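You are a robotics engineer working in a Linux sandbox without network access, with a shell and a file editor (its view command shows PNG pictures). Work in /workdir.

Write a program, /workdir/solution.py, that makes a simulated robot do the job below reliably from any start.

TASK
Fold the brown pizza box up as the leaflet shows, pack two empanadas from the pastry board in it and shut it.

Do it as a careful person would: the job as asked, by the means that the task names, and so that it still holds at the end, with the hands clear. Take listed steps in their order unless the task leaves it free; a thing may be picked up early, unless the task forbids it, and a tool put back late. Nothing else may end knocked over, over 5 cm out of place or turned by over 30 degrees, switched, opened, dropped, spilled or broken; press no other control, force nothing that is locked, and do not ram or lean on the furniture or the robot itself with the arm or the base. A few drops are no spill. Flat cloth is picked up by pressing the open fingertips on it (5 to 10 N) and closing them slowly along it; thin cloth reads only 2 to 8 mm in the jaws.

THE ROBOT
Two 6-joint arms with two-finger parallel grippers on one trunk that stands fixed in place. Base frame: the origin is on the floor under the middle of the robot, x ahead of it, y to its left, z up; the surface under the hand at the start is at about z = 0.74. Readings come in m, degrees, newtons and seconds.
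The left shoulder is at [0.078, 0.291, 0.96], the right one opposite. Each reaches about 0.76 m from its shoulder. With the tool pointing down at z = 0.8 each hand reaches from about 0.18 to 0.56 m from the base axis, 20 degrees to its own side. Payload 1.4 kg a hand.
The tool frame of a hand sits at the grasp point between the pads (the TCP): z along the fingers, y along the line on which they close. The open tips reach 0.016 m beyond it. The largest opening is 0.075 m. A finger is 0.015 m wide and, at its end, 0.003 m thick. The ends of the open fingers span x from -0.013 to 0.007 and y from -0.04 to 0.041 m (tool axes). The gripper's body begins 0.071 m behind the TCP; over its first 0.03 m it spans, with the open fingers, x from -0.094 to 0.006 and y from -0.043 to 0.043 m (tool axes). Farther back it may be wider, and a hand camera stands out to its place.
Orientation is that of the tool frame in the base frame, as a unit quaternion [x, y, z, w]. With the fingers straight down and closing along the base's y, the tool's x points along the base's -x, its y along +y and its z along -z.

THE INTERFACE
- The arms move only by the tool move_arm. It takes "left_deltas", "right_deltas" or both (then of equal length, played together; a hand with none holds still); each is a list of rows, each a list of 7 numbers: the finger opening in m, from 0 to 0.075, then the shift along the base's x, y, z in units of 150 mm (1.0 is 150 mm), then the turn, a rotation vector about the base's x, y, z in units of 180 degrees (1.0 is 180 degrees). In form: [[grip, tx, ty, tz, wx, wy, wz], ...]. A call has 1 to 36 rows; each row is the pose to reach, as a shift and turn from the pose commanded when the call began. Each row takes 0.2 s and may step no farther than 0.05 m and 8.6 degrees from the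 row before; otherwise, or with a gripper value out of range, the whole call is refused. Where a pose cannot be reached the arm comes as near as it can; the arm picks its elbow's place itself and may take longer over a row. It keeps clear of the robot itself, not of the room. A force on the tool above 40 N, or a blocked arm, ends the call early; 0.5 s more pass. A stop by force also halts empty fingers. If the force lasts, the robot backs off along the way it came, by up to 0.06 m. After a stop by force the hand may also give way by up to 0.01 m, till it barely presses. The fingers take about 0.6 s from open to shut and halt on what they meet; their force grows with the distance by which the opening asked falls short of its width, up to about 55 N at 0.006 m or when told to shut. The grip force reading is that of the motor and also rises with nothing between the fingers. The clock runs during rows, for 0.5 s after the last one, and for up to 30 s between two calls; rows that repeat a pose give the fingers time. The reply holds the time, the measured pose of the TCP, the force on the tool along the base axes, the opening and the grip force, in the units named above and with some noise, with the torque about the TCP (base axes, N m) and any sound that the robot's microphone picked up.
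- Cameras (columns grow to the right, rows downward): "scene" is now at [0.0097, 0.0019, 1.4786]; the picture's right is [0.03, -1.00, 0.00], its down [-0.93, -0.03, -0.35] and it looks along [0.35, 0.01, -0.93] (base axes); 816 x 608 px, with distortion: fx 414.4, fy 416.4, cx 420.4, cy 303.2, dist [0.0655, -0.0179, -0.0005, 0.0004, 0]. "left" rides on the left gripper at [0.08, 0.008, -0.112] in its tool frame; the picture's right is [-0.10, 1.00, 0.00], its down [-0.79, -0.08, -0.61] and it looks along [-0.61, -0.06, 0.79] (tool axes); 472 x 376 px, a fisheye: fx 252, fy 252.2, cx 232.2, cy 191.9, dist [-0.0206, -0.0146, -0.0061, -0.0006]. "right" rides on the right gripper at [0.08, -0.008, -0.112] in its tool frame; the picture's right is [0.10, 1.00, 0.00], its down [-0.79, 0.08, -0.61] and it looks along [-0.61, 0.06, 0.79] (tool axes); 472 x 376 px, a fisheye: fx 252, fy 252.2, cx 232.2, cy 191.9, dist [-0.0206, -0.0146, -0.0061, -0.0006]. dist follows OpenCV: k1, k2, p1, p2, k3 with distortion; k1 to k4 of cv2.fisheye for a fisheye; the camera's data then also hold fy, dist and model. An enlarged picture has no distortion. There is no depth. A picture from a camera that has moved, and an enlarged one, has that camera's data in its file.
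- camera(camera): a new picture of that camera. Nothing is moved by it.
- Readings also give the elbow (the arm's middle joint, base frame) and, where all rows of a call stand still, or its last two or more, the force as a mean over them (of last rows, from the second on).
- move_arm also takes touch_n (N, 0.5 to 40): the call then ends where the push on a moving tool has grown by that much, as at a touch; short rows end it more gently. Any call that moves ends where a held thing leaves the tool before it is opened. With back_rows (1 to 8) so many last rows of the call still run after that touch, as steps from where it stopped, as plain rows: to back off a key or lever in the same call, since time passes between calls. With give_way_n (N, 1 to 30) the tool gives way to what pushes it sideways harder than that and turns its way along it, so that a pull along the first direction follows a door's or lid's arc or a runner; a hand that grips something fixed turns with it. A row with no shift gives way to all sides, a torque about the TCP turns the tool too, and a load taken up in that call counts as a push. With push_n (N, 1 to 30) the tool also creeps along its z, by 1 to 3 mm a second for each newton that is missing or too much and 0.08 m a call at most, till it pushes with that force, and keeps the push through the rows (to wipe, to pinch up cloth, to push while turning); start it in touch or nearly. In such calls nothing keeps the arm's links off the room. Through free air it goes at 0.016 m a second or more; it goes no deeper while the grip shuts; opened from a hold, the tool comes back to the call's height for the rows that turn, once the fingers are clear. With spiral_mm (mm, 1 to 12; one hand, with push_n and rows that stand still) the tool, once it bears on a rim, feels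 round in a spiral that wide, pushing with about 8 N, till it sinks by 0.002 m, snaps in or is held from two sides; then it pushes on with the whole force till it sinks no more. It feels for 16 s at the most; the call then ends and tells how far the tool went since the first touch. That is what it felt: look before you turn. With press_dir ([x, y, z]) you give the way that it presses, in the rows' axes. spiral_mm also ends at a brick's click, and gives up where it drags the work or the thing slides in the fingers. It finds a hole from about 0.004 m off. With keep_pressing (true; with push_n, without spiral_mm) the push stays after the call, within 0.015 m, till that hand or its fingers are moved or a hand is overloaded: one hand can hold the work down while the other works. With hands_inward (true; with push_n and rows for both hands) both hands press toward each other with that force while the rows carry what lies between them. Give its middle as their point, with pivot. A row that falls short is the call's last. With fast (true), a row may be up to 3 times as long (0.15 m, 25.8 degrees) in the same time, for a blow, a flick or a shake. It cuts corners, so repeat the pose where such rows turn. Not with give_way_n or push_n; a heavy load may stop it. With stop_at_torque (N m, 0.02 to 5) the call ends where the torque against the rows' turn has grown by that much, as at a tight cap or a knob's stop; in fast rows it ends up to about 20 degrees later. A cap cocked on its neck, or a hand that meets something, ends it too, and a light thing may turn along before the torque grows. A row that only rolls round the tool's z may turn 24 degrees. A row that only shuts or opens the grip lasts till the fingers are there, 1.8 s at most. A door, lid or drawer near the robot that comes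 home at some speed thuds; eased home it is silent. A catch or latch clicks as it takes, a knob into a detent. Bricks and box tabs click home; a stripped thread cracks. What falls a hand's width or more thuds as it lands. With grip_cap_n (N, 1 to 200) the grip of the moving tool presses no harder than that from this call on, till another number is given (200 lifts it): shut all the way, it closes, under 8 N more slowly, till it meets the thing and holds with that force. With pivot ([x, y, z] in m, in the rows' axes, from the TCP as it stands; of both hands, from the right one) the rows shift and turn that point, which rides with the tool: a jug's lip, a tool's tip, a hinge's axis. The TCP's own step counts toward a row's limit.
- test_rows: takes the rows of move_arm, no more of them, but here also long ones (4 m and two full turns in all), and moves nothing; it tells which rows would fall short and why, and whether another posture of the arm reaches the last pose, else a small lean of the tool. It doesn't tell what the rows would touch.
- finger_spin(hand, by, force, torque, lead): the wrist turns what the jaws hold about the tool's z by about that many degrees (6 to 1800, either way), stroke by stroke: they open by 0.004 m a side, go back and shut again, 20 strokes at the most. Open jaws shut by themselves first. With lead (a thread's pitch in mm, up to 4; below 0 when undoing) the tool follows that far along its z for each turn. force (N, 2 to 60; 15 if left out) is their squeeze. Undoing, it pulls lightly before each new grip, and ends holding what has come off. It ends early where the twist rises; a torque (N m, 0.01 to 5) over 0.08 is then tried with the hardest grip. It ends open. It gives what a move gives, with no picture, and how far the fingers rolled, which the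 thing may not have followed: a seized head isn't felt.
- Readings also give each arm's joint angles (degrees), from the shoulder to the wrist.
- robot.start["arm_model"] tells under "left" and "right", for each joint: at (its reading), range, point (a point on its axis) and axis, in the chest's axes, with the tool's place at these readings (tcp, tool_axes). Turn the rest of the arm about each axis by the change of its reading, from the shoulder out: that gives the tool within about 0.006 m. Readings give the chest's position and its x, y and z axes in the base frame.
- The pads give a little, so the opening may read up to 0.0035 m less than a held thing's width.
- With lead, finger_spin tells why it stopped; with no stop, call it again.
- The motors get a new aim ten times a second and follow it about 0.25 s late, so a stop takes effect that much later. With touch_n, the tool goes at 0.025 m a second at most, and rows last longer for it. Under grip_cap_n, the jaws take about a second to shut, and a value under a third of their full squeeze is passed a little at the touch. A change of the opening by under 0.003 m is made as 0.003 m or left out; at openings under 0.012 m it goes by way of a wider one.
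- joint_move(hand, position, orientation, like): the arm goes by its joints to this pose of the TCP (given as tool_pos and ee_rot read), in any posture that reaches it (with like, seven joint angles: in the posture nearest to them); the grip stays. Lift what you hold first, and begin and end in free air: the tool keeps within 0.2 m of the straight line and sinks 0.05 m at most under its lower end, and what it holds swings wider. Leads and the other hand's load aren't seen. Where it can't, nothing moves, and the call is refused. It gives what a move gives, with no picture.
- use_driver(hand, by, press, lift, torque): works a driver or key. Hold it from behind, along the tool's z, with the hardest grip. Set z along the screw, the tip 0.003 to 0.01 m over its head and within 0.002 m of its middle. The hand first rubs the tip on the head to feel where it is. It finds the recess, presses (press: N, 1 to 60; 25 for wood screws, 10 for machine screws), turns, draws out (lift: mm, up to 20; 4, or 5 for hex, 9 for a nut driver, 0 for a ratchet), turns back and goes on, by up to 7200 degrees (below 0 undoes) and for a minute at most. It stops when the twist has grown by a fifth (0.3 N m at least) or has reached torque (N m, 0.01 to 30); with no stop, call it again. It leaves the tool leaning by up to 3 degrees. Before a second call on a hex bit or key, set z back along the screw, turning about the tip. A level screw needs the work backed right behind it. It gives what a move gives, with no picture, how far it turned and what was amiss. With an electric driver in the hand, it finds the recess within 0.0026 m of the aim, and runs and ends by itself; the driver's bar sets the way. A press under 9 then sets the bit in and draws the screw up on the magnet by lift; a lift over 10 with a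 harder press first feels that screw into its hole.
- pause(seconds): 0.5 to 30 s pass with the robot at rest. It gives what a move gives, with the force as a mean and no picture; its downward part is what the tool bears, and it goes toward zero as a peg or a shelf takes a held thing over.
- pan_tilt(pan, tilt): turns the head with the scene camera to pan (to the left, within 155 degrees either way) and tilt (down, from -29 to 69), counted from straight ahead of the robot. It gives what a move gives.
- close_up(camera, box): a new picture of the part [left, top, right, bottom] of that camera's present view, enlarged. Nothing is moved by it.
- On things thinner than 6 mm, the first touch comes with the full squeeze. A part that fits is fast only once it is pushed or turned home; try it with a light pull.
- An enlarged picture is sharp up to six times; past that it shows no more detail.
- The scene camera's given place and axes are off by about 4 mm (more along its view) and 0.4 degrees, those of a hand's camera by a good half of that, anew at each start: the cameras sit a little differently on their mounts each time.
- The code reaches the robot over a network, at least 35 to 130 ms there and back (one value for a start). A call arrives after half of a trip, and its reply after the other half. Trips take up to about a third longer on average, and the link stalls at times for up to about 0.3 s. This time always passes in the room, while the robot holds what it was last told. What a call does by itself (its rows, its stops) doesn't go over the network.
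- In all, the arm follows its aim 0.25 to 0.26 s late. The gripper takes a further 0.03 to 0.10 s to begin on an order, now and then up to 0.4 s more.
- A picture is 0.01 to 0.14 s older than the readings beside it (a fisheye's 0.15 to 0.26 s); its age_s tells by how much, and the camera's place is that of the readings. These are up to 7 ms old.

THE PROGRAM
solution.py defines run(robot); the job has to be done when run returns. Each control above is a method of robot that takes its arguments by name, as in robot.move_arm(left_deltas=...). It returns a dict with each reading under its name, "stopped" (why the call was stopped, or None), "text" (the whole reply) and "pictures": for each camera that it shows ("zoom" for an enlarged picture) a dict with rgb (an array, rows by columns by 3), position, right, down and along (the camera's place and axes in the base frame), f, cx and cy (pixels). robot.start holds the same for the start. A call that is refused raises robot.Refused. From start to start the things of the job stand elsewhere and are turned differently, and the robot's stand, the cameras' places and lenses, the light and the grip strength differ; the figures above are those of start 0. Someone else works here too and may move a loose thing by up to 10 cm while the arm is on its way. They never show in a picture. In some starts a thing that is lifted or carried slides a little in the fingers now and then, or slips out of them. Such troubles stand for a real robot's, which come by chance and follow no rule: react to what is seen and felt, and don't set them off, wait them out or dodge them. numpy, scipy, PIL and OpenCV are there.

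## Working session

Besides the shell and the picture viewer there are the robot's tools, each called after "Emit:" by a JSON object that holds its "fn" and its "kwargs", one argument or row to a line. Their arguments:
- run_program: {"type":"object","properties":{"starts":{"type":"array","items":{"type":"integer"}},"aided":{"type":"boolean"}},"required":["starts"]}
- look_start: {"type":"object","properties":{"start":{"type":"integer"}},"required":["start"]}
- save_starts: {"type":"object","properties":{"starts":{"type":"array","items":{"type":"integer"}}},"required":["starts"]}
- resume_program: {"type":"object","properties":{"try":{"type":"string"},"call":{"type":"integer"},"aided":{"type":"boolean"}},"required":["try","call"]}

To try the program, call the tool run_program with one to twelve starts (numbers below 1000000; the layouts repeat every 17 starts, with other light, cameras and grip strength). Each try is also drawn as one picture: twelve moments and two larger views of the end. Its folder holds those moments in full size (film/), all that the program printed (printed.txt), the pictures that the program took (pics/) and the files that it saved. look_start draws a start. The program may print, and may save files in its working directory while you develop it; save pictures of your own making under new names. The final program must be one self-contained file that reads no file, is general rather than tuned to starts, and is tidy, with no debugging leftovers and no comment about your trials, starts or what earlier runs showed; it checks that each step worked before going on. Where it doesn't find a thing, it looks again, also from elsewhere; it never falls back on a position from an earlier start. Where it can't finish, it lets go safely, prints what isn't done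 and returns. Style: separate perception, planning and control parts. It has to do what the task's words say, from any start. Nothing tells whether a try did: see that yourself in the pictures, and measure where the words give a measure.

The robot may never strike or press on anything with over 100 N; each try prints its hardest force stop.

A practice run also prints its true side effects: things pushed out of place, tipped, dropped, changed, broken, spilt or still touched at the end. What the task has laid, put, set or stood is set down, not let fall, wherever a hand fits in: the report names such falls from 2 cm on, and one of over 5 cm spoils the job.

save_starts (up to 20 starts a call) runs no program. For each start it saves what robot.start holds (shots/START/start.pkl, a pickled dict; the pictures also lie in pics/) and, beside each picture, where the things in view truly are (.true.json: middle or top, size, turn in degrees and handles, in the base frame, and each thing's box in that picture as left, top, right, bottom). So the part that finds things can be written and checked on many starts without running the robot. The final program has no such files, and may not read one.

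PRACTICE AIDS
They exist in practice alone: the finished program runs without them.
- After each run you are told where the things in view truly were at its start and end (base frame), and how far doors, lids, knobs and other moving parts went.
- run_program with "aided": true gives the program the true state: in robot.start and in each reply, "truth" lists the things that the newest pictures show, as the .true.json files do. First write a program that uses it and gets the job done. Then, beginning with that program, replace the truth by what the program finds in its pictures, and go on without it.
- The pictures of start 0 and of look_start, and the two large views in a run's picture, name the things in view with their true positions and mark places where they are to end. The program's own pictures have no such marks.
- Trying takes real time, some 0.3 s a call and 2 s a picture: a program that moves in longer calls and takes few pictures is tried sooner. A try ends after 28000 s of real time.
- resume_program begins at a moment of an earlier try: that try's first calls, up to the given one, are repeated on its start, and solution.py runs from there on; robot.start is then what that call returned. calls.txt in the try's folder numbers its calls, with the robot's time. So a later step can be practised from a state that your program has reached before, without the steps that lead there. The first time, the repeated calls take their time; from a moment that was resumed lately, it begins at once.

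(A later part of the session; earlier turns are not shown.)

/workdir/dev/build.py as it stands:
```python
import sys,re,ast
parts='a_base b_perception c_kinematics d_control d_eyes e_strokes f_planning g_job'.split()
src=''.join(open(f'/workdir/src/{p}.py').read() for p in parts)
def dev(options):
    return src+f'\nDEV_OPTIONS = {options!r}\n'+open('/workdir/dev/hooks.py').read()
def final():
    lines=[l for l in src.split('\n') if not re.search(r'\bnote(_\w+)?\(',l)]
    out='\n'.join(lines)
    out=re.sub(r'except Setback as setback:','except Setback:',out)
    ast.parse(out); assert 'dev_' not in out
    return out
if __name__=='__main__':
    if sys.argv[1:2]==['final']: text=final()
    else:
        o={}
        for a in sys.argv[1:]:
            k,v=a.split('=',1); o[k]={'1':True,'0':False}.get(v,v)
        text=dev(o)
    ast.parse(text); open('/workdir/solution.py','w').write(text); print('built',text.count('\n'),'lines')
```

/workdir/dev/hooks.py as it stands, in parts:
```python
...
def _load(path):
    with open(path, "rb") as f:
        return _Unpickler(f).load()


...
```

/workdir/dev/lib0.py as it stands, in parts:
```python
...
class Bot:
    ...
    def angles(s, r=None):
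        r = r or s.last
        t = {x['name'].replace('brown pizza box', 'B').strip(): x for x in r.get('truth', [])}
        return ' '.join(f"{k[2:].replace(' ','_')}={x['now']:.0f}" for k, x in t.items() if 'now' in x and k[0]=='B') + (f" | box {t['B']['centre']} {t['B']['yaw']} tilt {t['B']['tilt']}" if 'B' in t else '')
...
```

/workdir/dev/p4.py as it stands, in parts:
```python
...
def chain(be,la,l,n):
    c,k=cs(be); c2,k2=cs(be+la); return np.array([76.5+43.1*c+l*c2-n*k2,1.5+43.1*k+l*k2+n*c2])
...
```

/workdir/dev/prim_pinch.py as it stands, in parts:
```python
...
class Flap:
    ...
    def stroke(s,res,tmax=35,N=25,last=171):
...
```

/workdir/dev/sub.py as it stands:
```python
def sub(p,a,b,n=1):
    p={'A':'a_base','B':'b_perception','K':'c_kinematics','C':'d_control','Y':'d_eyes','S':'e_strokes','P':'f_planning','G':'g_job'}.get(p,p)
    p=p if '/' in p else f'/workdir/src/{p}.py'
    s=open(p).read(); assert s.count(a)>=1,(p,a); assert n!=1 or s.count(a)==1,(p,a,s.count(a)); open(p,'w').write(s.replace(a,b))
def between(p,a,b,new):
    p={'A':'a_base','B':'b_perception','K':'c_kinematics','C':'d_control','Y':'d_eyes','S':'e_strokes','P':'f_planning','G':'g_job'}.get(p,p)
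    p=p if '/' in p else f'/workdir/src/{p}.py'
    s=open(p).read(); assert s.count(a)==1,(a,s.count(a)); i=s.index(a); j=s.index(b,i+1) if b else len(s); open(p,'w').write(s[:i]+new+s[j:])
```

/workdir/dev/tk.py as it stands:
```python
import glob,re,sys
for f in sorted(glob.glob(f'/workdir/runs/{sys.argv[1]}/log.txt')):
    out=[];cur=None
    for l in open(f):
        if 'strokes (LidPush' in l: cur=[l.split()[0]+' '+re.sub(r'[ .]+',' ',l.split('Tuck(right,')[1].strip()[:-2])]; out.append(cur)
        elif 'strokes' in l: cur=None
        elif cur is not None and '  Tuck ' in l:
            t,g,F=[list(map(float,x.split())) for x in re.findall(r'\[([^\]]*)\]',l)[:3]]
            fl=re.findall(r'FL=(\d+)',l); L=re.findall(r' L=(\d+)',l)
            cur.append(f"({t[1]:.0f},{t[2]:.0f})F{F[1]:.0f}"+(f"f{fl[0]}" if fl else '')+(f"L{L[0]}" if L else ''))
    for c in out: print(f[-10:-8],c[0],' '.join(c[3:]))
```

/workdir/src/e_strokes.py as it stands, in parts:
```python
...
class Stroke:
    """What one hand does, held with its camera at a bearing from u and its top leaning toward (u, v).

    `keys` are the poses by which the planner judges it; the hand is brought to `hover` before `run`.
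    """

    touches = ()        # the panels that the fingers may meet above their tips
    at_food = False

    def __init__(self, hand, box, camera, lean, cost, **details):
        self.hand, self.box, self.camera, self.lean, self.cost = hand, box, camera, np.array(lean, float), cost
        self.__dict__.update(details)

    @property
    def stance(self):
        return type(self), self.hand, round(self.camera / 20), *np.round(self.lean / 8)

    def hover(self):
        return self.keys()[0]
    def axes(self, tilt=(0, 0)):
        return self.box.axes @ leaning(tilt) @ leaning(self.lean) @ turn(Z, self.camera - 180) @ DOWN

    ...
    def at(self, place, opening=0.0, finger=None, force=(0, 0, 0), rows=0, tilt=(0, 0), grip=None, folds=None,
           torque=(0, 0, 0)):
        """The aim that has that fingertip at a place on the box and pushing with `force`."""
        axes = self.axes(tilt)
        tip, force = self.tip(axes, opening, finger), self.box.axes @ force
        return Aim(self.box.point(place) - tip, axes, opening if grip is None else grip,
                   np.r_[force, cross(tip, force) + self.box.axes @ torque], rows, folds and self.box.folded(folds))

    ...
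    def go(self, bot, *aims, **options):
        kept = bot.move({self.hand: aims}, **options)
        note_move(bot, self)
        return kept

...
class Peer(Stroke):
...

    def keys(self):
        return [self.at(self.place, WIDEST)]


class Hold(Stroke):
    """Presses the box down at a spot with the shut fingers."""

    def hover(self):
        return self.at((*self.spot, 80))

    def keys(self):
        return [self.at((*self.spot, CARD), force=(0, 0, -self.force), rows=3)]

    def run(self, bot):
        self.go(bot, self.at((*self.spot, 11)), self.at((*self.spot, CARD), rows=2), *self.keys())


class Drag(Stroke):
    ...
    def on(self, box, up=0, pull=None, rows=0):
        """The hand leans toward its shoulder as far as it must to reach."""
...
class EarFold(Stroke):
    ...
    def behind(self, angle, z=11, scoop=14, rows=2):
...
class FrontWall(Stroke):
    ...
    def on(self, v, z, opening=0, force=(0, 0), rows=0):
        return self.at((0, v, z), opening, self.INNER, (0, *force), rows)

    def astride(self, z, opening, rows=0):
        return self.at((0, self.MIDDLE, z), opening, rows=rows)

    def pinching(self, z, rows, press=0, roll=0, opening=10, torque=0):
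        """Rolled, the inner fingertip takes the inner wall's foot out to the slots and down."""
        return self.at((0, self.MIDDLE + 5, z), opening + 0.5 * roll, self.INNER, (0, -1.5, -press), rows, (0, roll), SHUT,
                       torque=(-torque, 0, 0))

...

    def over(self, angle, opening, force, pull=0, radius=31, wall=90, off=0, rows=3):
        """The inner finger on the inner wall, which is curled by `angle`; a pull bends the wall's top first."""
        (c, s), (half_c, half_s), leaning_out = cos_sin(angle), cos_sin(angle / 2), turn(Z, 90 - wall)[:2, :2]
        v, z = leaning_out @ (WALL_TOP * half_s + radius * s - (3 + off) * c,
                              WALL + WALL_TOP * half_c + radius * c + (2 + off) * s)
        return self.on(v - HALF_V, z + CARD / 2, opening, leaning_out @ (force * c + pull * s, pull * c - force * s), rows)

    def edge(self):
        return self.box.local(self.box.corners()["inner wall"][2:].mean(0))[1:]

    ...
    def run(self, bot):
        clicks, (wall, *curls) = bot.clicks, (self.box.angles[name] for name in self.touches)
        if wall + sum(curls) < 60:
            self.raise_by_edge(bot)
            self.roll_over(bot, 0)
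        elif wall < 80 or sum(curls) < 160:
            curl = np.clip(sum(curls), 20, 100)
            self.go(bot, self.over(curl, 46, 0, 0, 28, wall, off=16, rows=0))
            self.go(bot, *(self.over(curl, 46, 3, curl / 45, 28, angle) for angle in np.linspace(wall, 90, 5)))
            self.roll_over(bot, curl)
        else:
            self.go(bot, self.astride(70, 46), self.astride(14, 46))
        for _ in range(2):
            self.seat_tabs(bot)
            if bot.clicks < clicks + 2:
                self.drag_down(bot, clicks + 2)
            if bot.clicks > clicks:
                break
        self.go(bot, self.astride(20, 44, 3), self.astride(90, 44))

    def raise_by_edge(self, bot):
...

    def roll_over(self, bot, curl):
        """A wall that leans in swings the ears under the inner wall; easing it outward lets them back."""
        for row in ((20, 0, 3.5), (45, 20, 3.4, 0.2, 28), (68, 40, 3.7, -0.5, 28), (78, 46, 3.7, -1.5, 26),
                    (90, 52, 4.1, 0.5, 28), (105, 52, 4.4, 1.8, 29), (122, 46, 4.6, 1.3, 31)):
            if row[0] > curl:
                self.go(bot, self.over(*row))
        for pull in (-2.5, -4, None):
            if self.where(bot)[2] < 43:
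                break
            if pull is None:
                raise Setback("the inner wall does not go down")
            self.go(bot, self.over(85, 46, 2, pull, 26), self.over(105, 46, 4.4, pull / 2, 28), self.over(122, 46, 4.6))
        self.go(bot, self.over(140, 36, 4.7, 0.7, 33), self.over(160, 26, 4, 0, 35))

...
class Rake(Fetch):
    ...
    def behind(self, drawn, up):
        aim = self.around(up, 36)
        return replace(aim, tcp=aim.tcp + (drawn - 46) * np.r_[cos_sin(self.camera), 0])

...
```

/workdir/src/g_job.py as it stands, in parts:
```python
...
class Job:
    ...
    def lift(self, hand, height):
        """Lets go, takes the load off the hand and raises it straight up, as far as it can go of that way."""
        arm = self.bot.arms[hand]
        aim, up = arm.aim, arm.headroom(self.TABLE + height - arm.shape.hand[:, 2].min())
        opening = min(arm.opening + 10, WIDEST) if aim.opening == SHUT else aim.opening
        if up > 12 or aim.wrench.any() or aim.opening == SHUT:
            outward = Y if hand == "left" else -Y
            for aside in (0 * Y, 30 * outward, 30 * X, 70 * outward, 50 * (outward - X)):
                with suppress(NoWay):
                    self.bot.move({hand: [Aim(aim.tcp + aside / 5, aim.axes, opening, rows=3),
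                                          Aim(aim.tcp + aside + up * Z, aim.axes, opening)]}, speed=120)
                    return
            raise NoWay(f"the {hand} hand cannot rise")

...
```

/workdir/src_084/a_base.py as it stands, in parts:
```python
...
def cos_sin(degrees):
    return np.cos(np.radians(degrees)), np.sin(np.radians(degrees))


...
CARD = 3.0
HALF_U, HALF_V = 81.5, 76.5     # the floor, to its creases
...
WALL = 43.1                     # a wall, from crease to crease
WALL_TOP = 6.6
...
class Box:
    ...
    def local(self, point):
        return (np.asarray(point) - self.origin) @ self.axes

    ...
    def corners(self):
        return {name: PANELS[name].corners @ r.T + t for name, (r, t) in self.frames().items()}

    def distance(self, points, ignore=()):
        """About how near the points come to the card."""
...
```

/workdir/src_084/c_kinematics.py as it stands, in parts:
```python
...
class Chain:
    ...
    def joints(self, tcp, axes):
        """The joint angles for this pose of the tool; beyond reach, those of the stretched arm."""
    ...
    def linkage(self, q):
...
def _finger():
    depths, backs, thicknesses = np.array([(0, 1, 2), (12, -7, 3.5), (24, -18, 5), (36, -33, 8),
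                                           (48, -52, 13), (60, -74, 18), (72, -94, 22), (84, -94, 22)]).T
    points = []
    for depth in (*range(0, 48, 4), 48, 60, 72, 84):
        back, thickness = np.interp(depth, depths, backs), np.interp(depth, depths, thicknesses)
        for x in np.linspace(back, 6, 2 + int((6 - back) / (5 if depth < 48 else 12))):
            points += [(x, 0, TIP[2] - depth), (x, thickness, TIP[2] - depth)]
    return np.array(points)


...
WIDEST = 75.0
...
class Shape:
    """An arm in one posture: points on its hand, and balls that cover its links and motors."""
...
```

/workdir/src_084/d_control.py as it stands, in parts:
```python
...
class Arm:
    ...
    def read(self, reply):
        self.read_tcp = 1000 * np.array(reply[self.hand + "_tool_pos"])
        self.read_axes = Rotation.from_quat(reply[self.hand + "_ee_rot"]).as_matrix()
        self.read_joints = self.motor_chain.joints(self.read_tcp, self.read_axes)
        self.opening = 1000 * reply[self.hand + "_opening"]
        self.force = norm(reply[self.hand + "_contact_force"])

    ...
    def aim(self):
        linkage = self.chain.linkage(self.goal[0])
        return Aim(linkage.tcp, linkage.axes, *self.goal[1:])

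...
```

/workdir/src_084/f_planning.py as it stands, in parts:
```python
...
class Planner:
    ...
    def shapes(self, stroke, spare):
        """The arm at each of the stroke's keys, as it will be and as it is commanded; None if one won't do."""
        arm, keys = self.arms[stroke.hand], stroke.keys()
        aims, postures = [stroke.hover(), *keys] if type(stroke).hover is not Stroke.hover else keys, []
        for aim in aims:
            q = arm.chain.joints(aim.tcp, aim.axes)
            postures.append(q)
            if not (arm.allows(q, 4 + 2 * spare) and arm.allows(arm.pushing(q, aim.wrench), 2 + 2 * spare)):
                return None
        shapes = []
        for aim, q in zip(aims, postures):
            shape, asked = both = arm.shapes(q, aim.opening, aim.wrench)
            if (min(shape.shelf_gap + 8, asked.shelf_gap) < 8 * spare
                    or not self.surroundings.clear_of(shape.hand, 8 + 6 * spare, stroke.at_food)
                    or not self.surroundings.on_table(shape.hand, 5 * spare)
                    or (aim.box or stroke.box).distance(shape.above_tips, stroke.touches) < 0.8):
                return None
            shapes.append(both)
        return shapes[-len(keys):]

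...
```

Emit:
{"fn": "resume_program", "kwargs": {
  "try": "084_start60",
  "call": 944,
  "aided": true
}}

```text
start 60: the program ran to its end; ended at 1406 s after 54 calls; force stops 0; side effects: empanada was let fall 3 cm into its place; picture: runs/090_start60/film.png
truly, at the start (base frame, m): brown pizza box middle [0.426, 0.262, 0.741], turned 5.0 degrees; empanada middle [0.5, -0.061, 0.769], turned 145.0 degrees; brown pizza box inside top [0.426, 0.264, 0.743], turned 5.0 degrees; empanada middle [0.44, -0.132, 0.769], turned 133.0 degrees; new sieve middle [0.46, -0.36, 0.786], turned -90.0 degrees; ring nut middle [0.36, -0.39, 0.75], turned 180.0 degrees; brown pizza box left side middle [0.323, 0.253, 0.741], turned to 0.0 degrees (shut 90.0, open 0.0); brown pizza box left front ear middle [0.333, 0.153, 0.741], turned to -0.0 degrees (shut 90.0, open 0.0); brown pizza box left back ear middle [0.315, 0.35, 0.741], turned to 0.0 degrees (shut 90.0, open 0.0); brown pizza box front wall middle [0.435, 0.164, 0.741], turned to -0.0 degrees (shut 90.0, open 0.0); brown pizza box back wall middle [0.417, 0.36, 0.741], turned to -0.0 degrees (shut 90.0, open 0.0); brown pizza box wall top middle [0.437, 0.139, 0.741], turned to -0.0 degrees (shut 90.0, open 0.0); rusty sieve middle [0.57, -0.28, 0.786], turned -90.0 degrees; brown pizza box inner wall middle [0.44, 0.115, 0.741], turned to 0.0 degrees (shut 90.0, open 0.0); brown pizza box left lid wing middle [0.315, 0.447, 0.741], turned to 0.0 degrees (shut 90.0, open 0.0); scrap tray middle [0.46, -0.7, 0.755], turned -90.0 degrees
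truly, at the end (base frame, m): brown pizza box middle [0.372, 0.147, 0.741], turned -13.0 degrees; empanada middle [0.406, 0.134, 0.758], turned -105.0 degrees; brown pizza box inside top [0.372, 0.148, 0.743], turned -13.0 degrees; empanada middle [0.34, 0.159, 0.758], turned -101.0 degrees; ring nut middle [0.36, -0.39, 0.75], turned 180.0 degrees; new sieve middle [0.46, -0.36, 0.786], turned -90.0 degrees; brown pizza box left back ear middle [0.333, 0.231, 0.763], turned to 89.3 degrees (shut 90.0, open 0.0); brown pizza box back wall middle [0.39, 0.222, 0.763], turned to 87.1 degrees (shut 90.0, open 0.0); brown pizza box left lid wing middle [0.298, 0.169, 0.767], turned to 89.4 degrees (shut 90.0, open 0.0); brown pizza box left side middle [0.293, 0.165, 0.763], turned to 89.8 degrees (shut 90.0, open 0.0); brown pizza box lid middle [0.374, 0.154, 0.784], turned to 93.6 degrees (shut 90.0, open 0.0); brown pizza box right back ear middle [0.444, 0.206, 0.763], turned to 89.3 degrees (shut 90.0, open 0.0); scrap tray middle [0.46, -0.7, 0.755], turned -90.0 degrees; rusty sieve middle [0.57, -0.28, 0.786], turned -90.0 degrees; brown pizza box left front ear middle [0.303, 0.087, 0.763], turned to 89.5 degrees (shut 90.0, open 0.0); brown pizza box right lid wing middle [0.448, 0.134, 0.767], turned to 91.6 degrees (shut 90.0, open 0.0)
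truly, parts that move: brown pizza box left side turns from 90 (shut) to 0 (open) degrees: 0 at the start, 0 to 162 on the way, 89.8 at the end; brown pizza box left front ear turns from 90 (shut) to 0 (open) degrees: -0 at the start, -76.9 to 172 on the way, 89.5 at the end; brown pizza box left back ear turns from 90 (shut) to 0 (open) degrees: 0 at the start, -77.2 to 172 on the way, 89.3 at the end; brown pizza box front wall turns from 90 (shut) to 0 (open) degrees: -0 at the start, -0.1 to 92.3 on the way, 89.3 at the end; brown pizza box back wall turns from 90 (shut) to 0 (open) degrees: -0 at the start, -0.4 to 90.6 on the way, 87.1 at the end; brown pizza box wall top turns from 90 (shut) to 0 (open) degrees: -0 at the start, -0 to 94.4 on the way, 87.9 at the end; brown pizza box inner wall turns from 90 (shut) to 0 (open) degrees: 0 at the start, 0 to 108.8 on the way, 91.1 at the end; brown pizza box left lid wing turns from 90 (shut) to 0 (open) degrees: 0 at the start, 0 to 172 on the way, 89.4 at the end
```

```bash
cd /workdir && python3 dev/tk.py '090*'; tail -n 3 runs/090_start60/log.txt | cut -c12-175;  python3 dev/build.py truth=0 stop=wing resume=/workdir/runs/084_start51/ck_640.pkl
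```

```text
60 944 180, [ 0 -15 ] (-85,60)F1f62 (-72,54)F2f89 (-62,50)F3f107 (-58,53)F4f114 (-59,44)F3f111L65 (-60,43)F3f110L66 (-63,43)F3f108L67 (-70,40)F3f102L83 (-46,76)F3f88L93 (-106,78)F0
  LidPush l tip [ -0.1  23.2 107. ] goal [  0  23 107] F [0 0 0] R5 o0 BW=87 FBE=89 FL=86 L=94 NBE=89 |372,147,-13
OOK [377.1 145.2 -13.1] BW:88/87 L:92/94 err[ 5.1 -1.8 -0.1]
ND TRUE BW=87 FBE=89 FFE=90 FS=90 FW=92 FL=86 W=89 IW=91 L=94 NBE=89 NFE=90 NS=90 NW=89 WT=88 |372,147,-13
built 2861 lines
```

```bash
cd /workdir && grep -n "^DEV_OPTIONS" solution.py && ls runs | tail -3
```

```text
2681:DEV_OPTIONS = {'truth': False, 'stop': 'wing', 'resume': '/workdir/runs/084_start51/ck_640.pkl'}
088_start57
089_start53
090_start60
```

Emit:
{"fn": "resume_program", "kwargs": {
  "try": "084_start51",
  "call": 640,
  "aided": true
}}

```text
start 51: the program ran to its end; ended at 1204 s after 198 calls; force stops 0; side effects: empanada box inner is still touched; empanada box left dust is still touched; picture: runs/091_start51/film.png
truly, at the start (base frame, m): brown pizza box middle [0.261, 0.141, 0.741], turned -39.0 degrees; empanada middle [0.296, -0.126, 0.769], turned -121.0 degrees; brown pizza box inside top [0.262, 0.142, 0.743], turned -39.0 degrees; empanada middle [0.372, -0.18, 0.769], turned -133.0 degrees; pastry board middle [0.334, -0.153, 0.747], turned -126.0 degrees; brown pizza box back wall middle [0.323, 0.217, 0.741], turned to -0.0 degrees (shut 90.0, open 0.0); brown pizza box right back ear middle [0.403, 0.152, 0.741], turned to 0.0 degrees (shut 90.0, open 0.0); brown pizza box lid middle [0.381, 0.29, 0.741], turned to 0.0 degrees (shut 90.0, open 0.0); rusty sieve middle [0.42, -0.33, 0.786], turned -90.0 degrees; brown pizza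 box right lid wing middle [0.456, 0.233, 0.741], turned to 0.0 degrees (shut 90.0, open 0.0); brown pizza box right side middle [0.342, 0.076, 0.741], turned to 0.0 degrees (shut 90.0, open 0.0); brown pizza box left back ear middle [0.242, 0.281, 0.741], turned to 0.0 degrees (shut 90.0, open 0.0); brown pizza box left lid wing middle [0.31, 0.35, 0.741], turned to 0.0 degrees (shut 90.0, open 0.0); brown pizza box left side middle [0.181, 0.205, 0.741], turned to 0.0 degrees (shut 90.0, open 0.0); brown pizza box right front ear middle [0.279, -0.002, 0.741], turned to -0.0 degrees (shut 90.0, open 0.0); brown pizza box lid flap middle [0.437, 0.359, 0.741], turned to 0.0 degrees (shut 90.0, open 0.0)
truly, at the end (base frame, m): brown pizza box middle [0.278, -0.346, 0.903], turned -4.0 degrees; empanada middle [0.296, -0.126, 0.769], turned -121.0 degrees; brown pizza box inside top [0.279, -0.344, 0.904], turned -4.0 degrees; empanada middle [0.372, -0.18, 0.769], turned -133.0 degrees; brown pizza box inner wall middle [0.296, -0.457, 0.98], turned to 36.2 degrees (shut 90.0, open 0.0); brown pizza box wall top middle [0.288, -0.455, 0.958], turned to 20.5 degrees (shut 90.0, open 0.0); brown pizza box front wall middle [0.285, -0.435, 0.944], turned to 10.5 degrees (shut 90.0, open 0.0); brown pizza box left front ear middle [0.238, -0.402, 0.967], turned to 89.5 degrees (shut 90.0, open 0.0); brown pizza box right front ear middle [0.346, -0.413, 0.936], turned to 79.8 degrees (shut 90.0, open 0.0); brown pizza box left side middle [0.208, -0.332, 0.947], turned to 89.3 degrees (shut 90.0, open 0.0); brown pizza box right side middle [0.365, -0.344, 0.895], turned to 81.6 degrees (shut 90.0, open 0.0); brown pizza box left back ear middle [0.227, -0.265, 0.912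], turned to 87.7 degrees (shut 90.0, open 0.0); brown pizza box right back ear middle [0.34, -0.266, 0.874], turned to 70.2 degrees (shut 90.0, open 0.0); brown pizza box back wall middle [0.273, -0.255, 0.866], turned to 0.5 degrees (shut 90.0, open 0.0); ring nut middle [0.21, -0.44, 0.75], turned 180.0 degrees; rusty sieve middle [0.42, -0.33, 0.786], turned -90.0 degrees
truly, parts that move: brown pizza box back wall turns from 90 (shut) to 0 (open) degrees: -0 at the start, -0.3 to 1.7 on the way, 0.5 at the end; brown pizza box right back ear turns from 90 (shut) to 0 (open) degrees: 0 at the start, -49.1 to 172 on the way, 70.2 at the end; brown pizza box lid turns from 90 (shut) to 0 (open) degrees: 0 at the start, -0.4 to 0.5 on the way, 0.5 at the end; brown pizza box right lid wing turns from 90 (shut) to 0 (open) degrees: 0 at the start, 0 to 0.1 on the way, 0.1 at the end; brown pizza box right side turns from 90 (shut) to 0 (open) degrees: 0 at the start, 0 to 152.8 on the way, 81.6 at the end; brown pizza box left back ear turns from 90 (shut) to 0 (open) degrees: 0 at the start, -75.4 to 172 on the way, 87.7 at the end; brown pizza box left lid wing turns from 90 (shut) to 0 (open) degrees: 0 at the start, 0 to 0.1 on the way, 0.1 at the end; brown pizza box left side turns from 90 (shut) to 0 (open) degrees: 0 at the start, 0 to 160.2 on the way, 89.3 at the end
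gave up could not get the hands clear and see the box again
```

```bash
cd /workdir; cut -c1-165 runs/091_start51/log.txt | tail -40
```

```text
762 1125s    FrontWall r tip [  1.5 -71.   26.6] goal [  0 -73  27] F [ 0 -2  0] R5 o13 roll-1 W=90 IW=116 WT=49 |329,191,28
764 1126s    FrontWall r tip [  2.2 -73.3  22.7] goal [  0 -73  18] F [  0  -2 -10] R17 o10 roll-0 FS=87 W=91 IW=121 WT=56 |329,191,28
766 1128s    FrontWall r tip [  3.9 -73.7   7.2] goal [  0 -73  18] F [  0  -2 -17] R18 o10 roll-0 IW=120 WT=60 |329,192,28
768 1130s    FrontWall r tip [  3.6 -75.    8.4] goal [  0 -73  18] F [  0  -2 -23] R25 o10 roll0  |329,192,28
770 1132s    FrontWall r tip [ -0.6 -80.9   1.9] goal [  0 -73   8] F [0 0 0] R5 o30 roll1 IW=119 WT=59 |329,192,28
772 1134s    FrontWall r tip [ -1.3 -73.4  87.8] goal [  0 -73  90] F [0 0 0] R3 o44 roll-1 FFE=88 FS=86 W=52 IW=71 WT=35 |329,192,28
774 1138s PIN right [ 2.3 -0.3  1.6]
779 1144s PIN left [-0.1  1.3 -5.2]
781 1145s LOOK [328.6 197.7  28.4] W:51/? WT:54/? IW:57/? err[-0.4  5.7  0.4]
781 1145s STEP fold the front wall over and click its tabs in box [328.6 197.7  28.4] FBE=88 FFE=88 FS=90 W=51 IW=57 NBE=88 NFE=88 NS=90 WT=54 TRUE FBE=72 FFE=88 FS=
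786 1151s GLANCE LEFT [327.9 198.3  28.6] W:51/52 WT:49/35! IW:60/71! err[-1.1  6.3  0.6]
786 1151s strokes (FrontWall(right, 180, [-25.   0.]), Hold(left, 180, [15. 10.]))
789 1156s GLANCE LEFT [325.9 197.8  28.5]  err[-3.1  5.8  0.5]
791 1159s    Hold l tip [ 6.9 49.8  3.1] goal [ 0 50  3] F [  0   0 -22] R30 o0 FBE=70 FS=81 |329,192,28
794 1163s GLANCE RIGHT [327.9 197.3  28.2]  err[-2.1  5.3  0.2]
796 1165s    FrontWall r tip [  -2.4 -109.9   67.3] goal [   0 -109   71] F [0 0 0] R3 o46 roll0  |330,192,28
798 1168s    FrontWall r tip [ -8.2 -76.9  41.4] goal [  0 -66  46] F [ 0  2 -3] R14 o47 roll2 FFE=81 W=46 IW=74 WT=39 |330,192,28
800 1170s    FrontWall r tip [ -8.3 -82.4  34.2] goal [  0 -68  43] F [ 0  1 -5] R5 o51 roll3 FFE=80 W=32 IW=76 WT=40 |330,192,28
802 1171s    FrontWall r tip [ -8.9 -93.7  16.5] goal [  0 -66  33] F [ 0 -1 -5] R6 o46 roll6 W=9 IW=79 WT=43 |330,192,28
804 1173s    FrontWall r tip [  -9.5 -108.3    3.6] goal [  0 -68  14] F [ 0 -4 -1] R7 o26 roll7 IW=73 WT=35 |330,192,28
806 1175s    FrontWall r tip [  -9.4 -116.7   13.4] goal [  0 -73  16] F [ 0 -2  1] R18 o3 roll8 W=11 IW=51 WT=37 |330,192,28
806 1175s SETBACK fold the front wall over and click its tabs in the wall is not between the fingers
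815 1188s lost ((0.0), (0.0005892832670960669)) [-235.1    3.7  -12. ]
817 1188s lost ((0.0), (0.00021293276164113087)) [-14.6  -6.3   1.6]
819 1188s lost ((0.0), (0.00022766795355573746)) [-13.9 -10.1   1.8]
820 1188s SETBACK in recovery the box is not seen
821 1188s lost ((0.0), (0.0005892832670960669)) [-235.1    3.7  -12. ]
823 1188s lost ((0.0), (0.00021293276164113087)) [-14.6  -6.3   1.6]
825 1188s lost ((0.0), (0.00022766795355573746)) [-13.9 -10.1   1.8]
826 1188s SETBACK in recovery the box is not seen
827 1188s lost ((0.0), (0.0005892832670960669)) [-235.1    3.7  -12. ]
829 1188s lost ((0.0), (0.00021293276164113087)) [-14.6  -6.3   1.6]
831 1188s lost ((0.0), (0.00022766795355573746)) [-13.9 -10.1   1.8]
832 1188s SETBACK in recovery the box is not seen
833 1188s lost ((0.0), (0.0005892832670960669)) [-235.1    3.7  -12. ]
835 1188s lost ((0.0), (0.00021799473906029734)) [-13.9  -6.1   1.8]
837 1188s lost ((0.0), (0.00022766795355573746)) [-13.9 -10.1   1.8]
838 1188s SETBACK in recovery the box is not seen
838 1188s GAVE UP could not get the hands clear and see the box again
838 1188s END TRUE BW=0 FBE=70 FFE=80 FS=82 W=10 IW=36 L=0 NBE=88 NFE=90 NS=89 WT=20 |278,-346,-4 tilt30.0
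```

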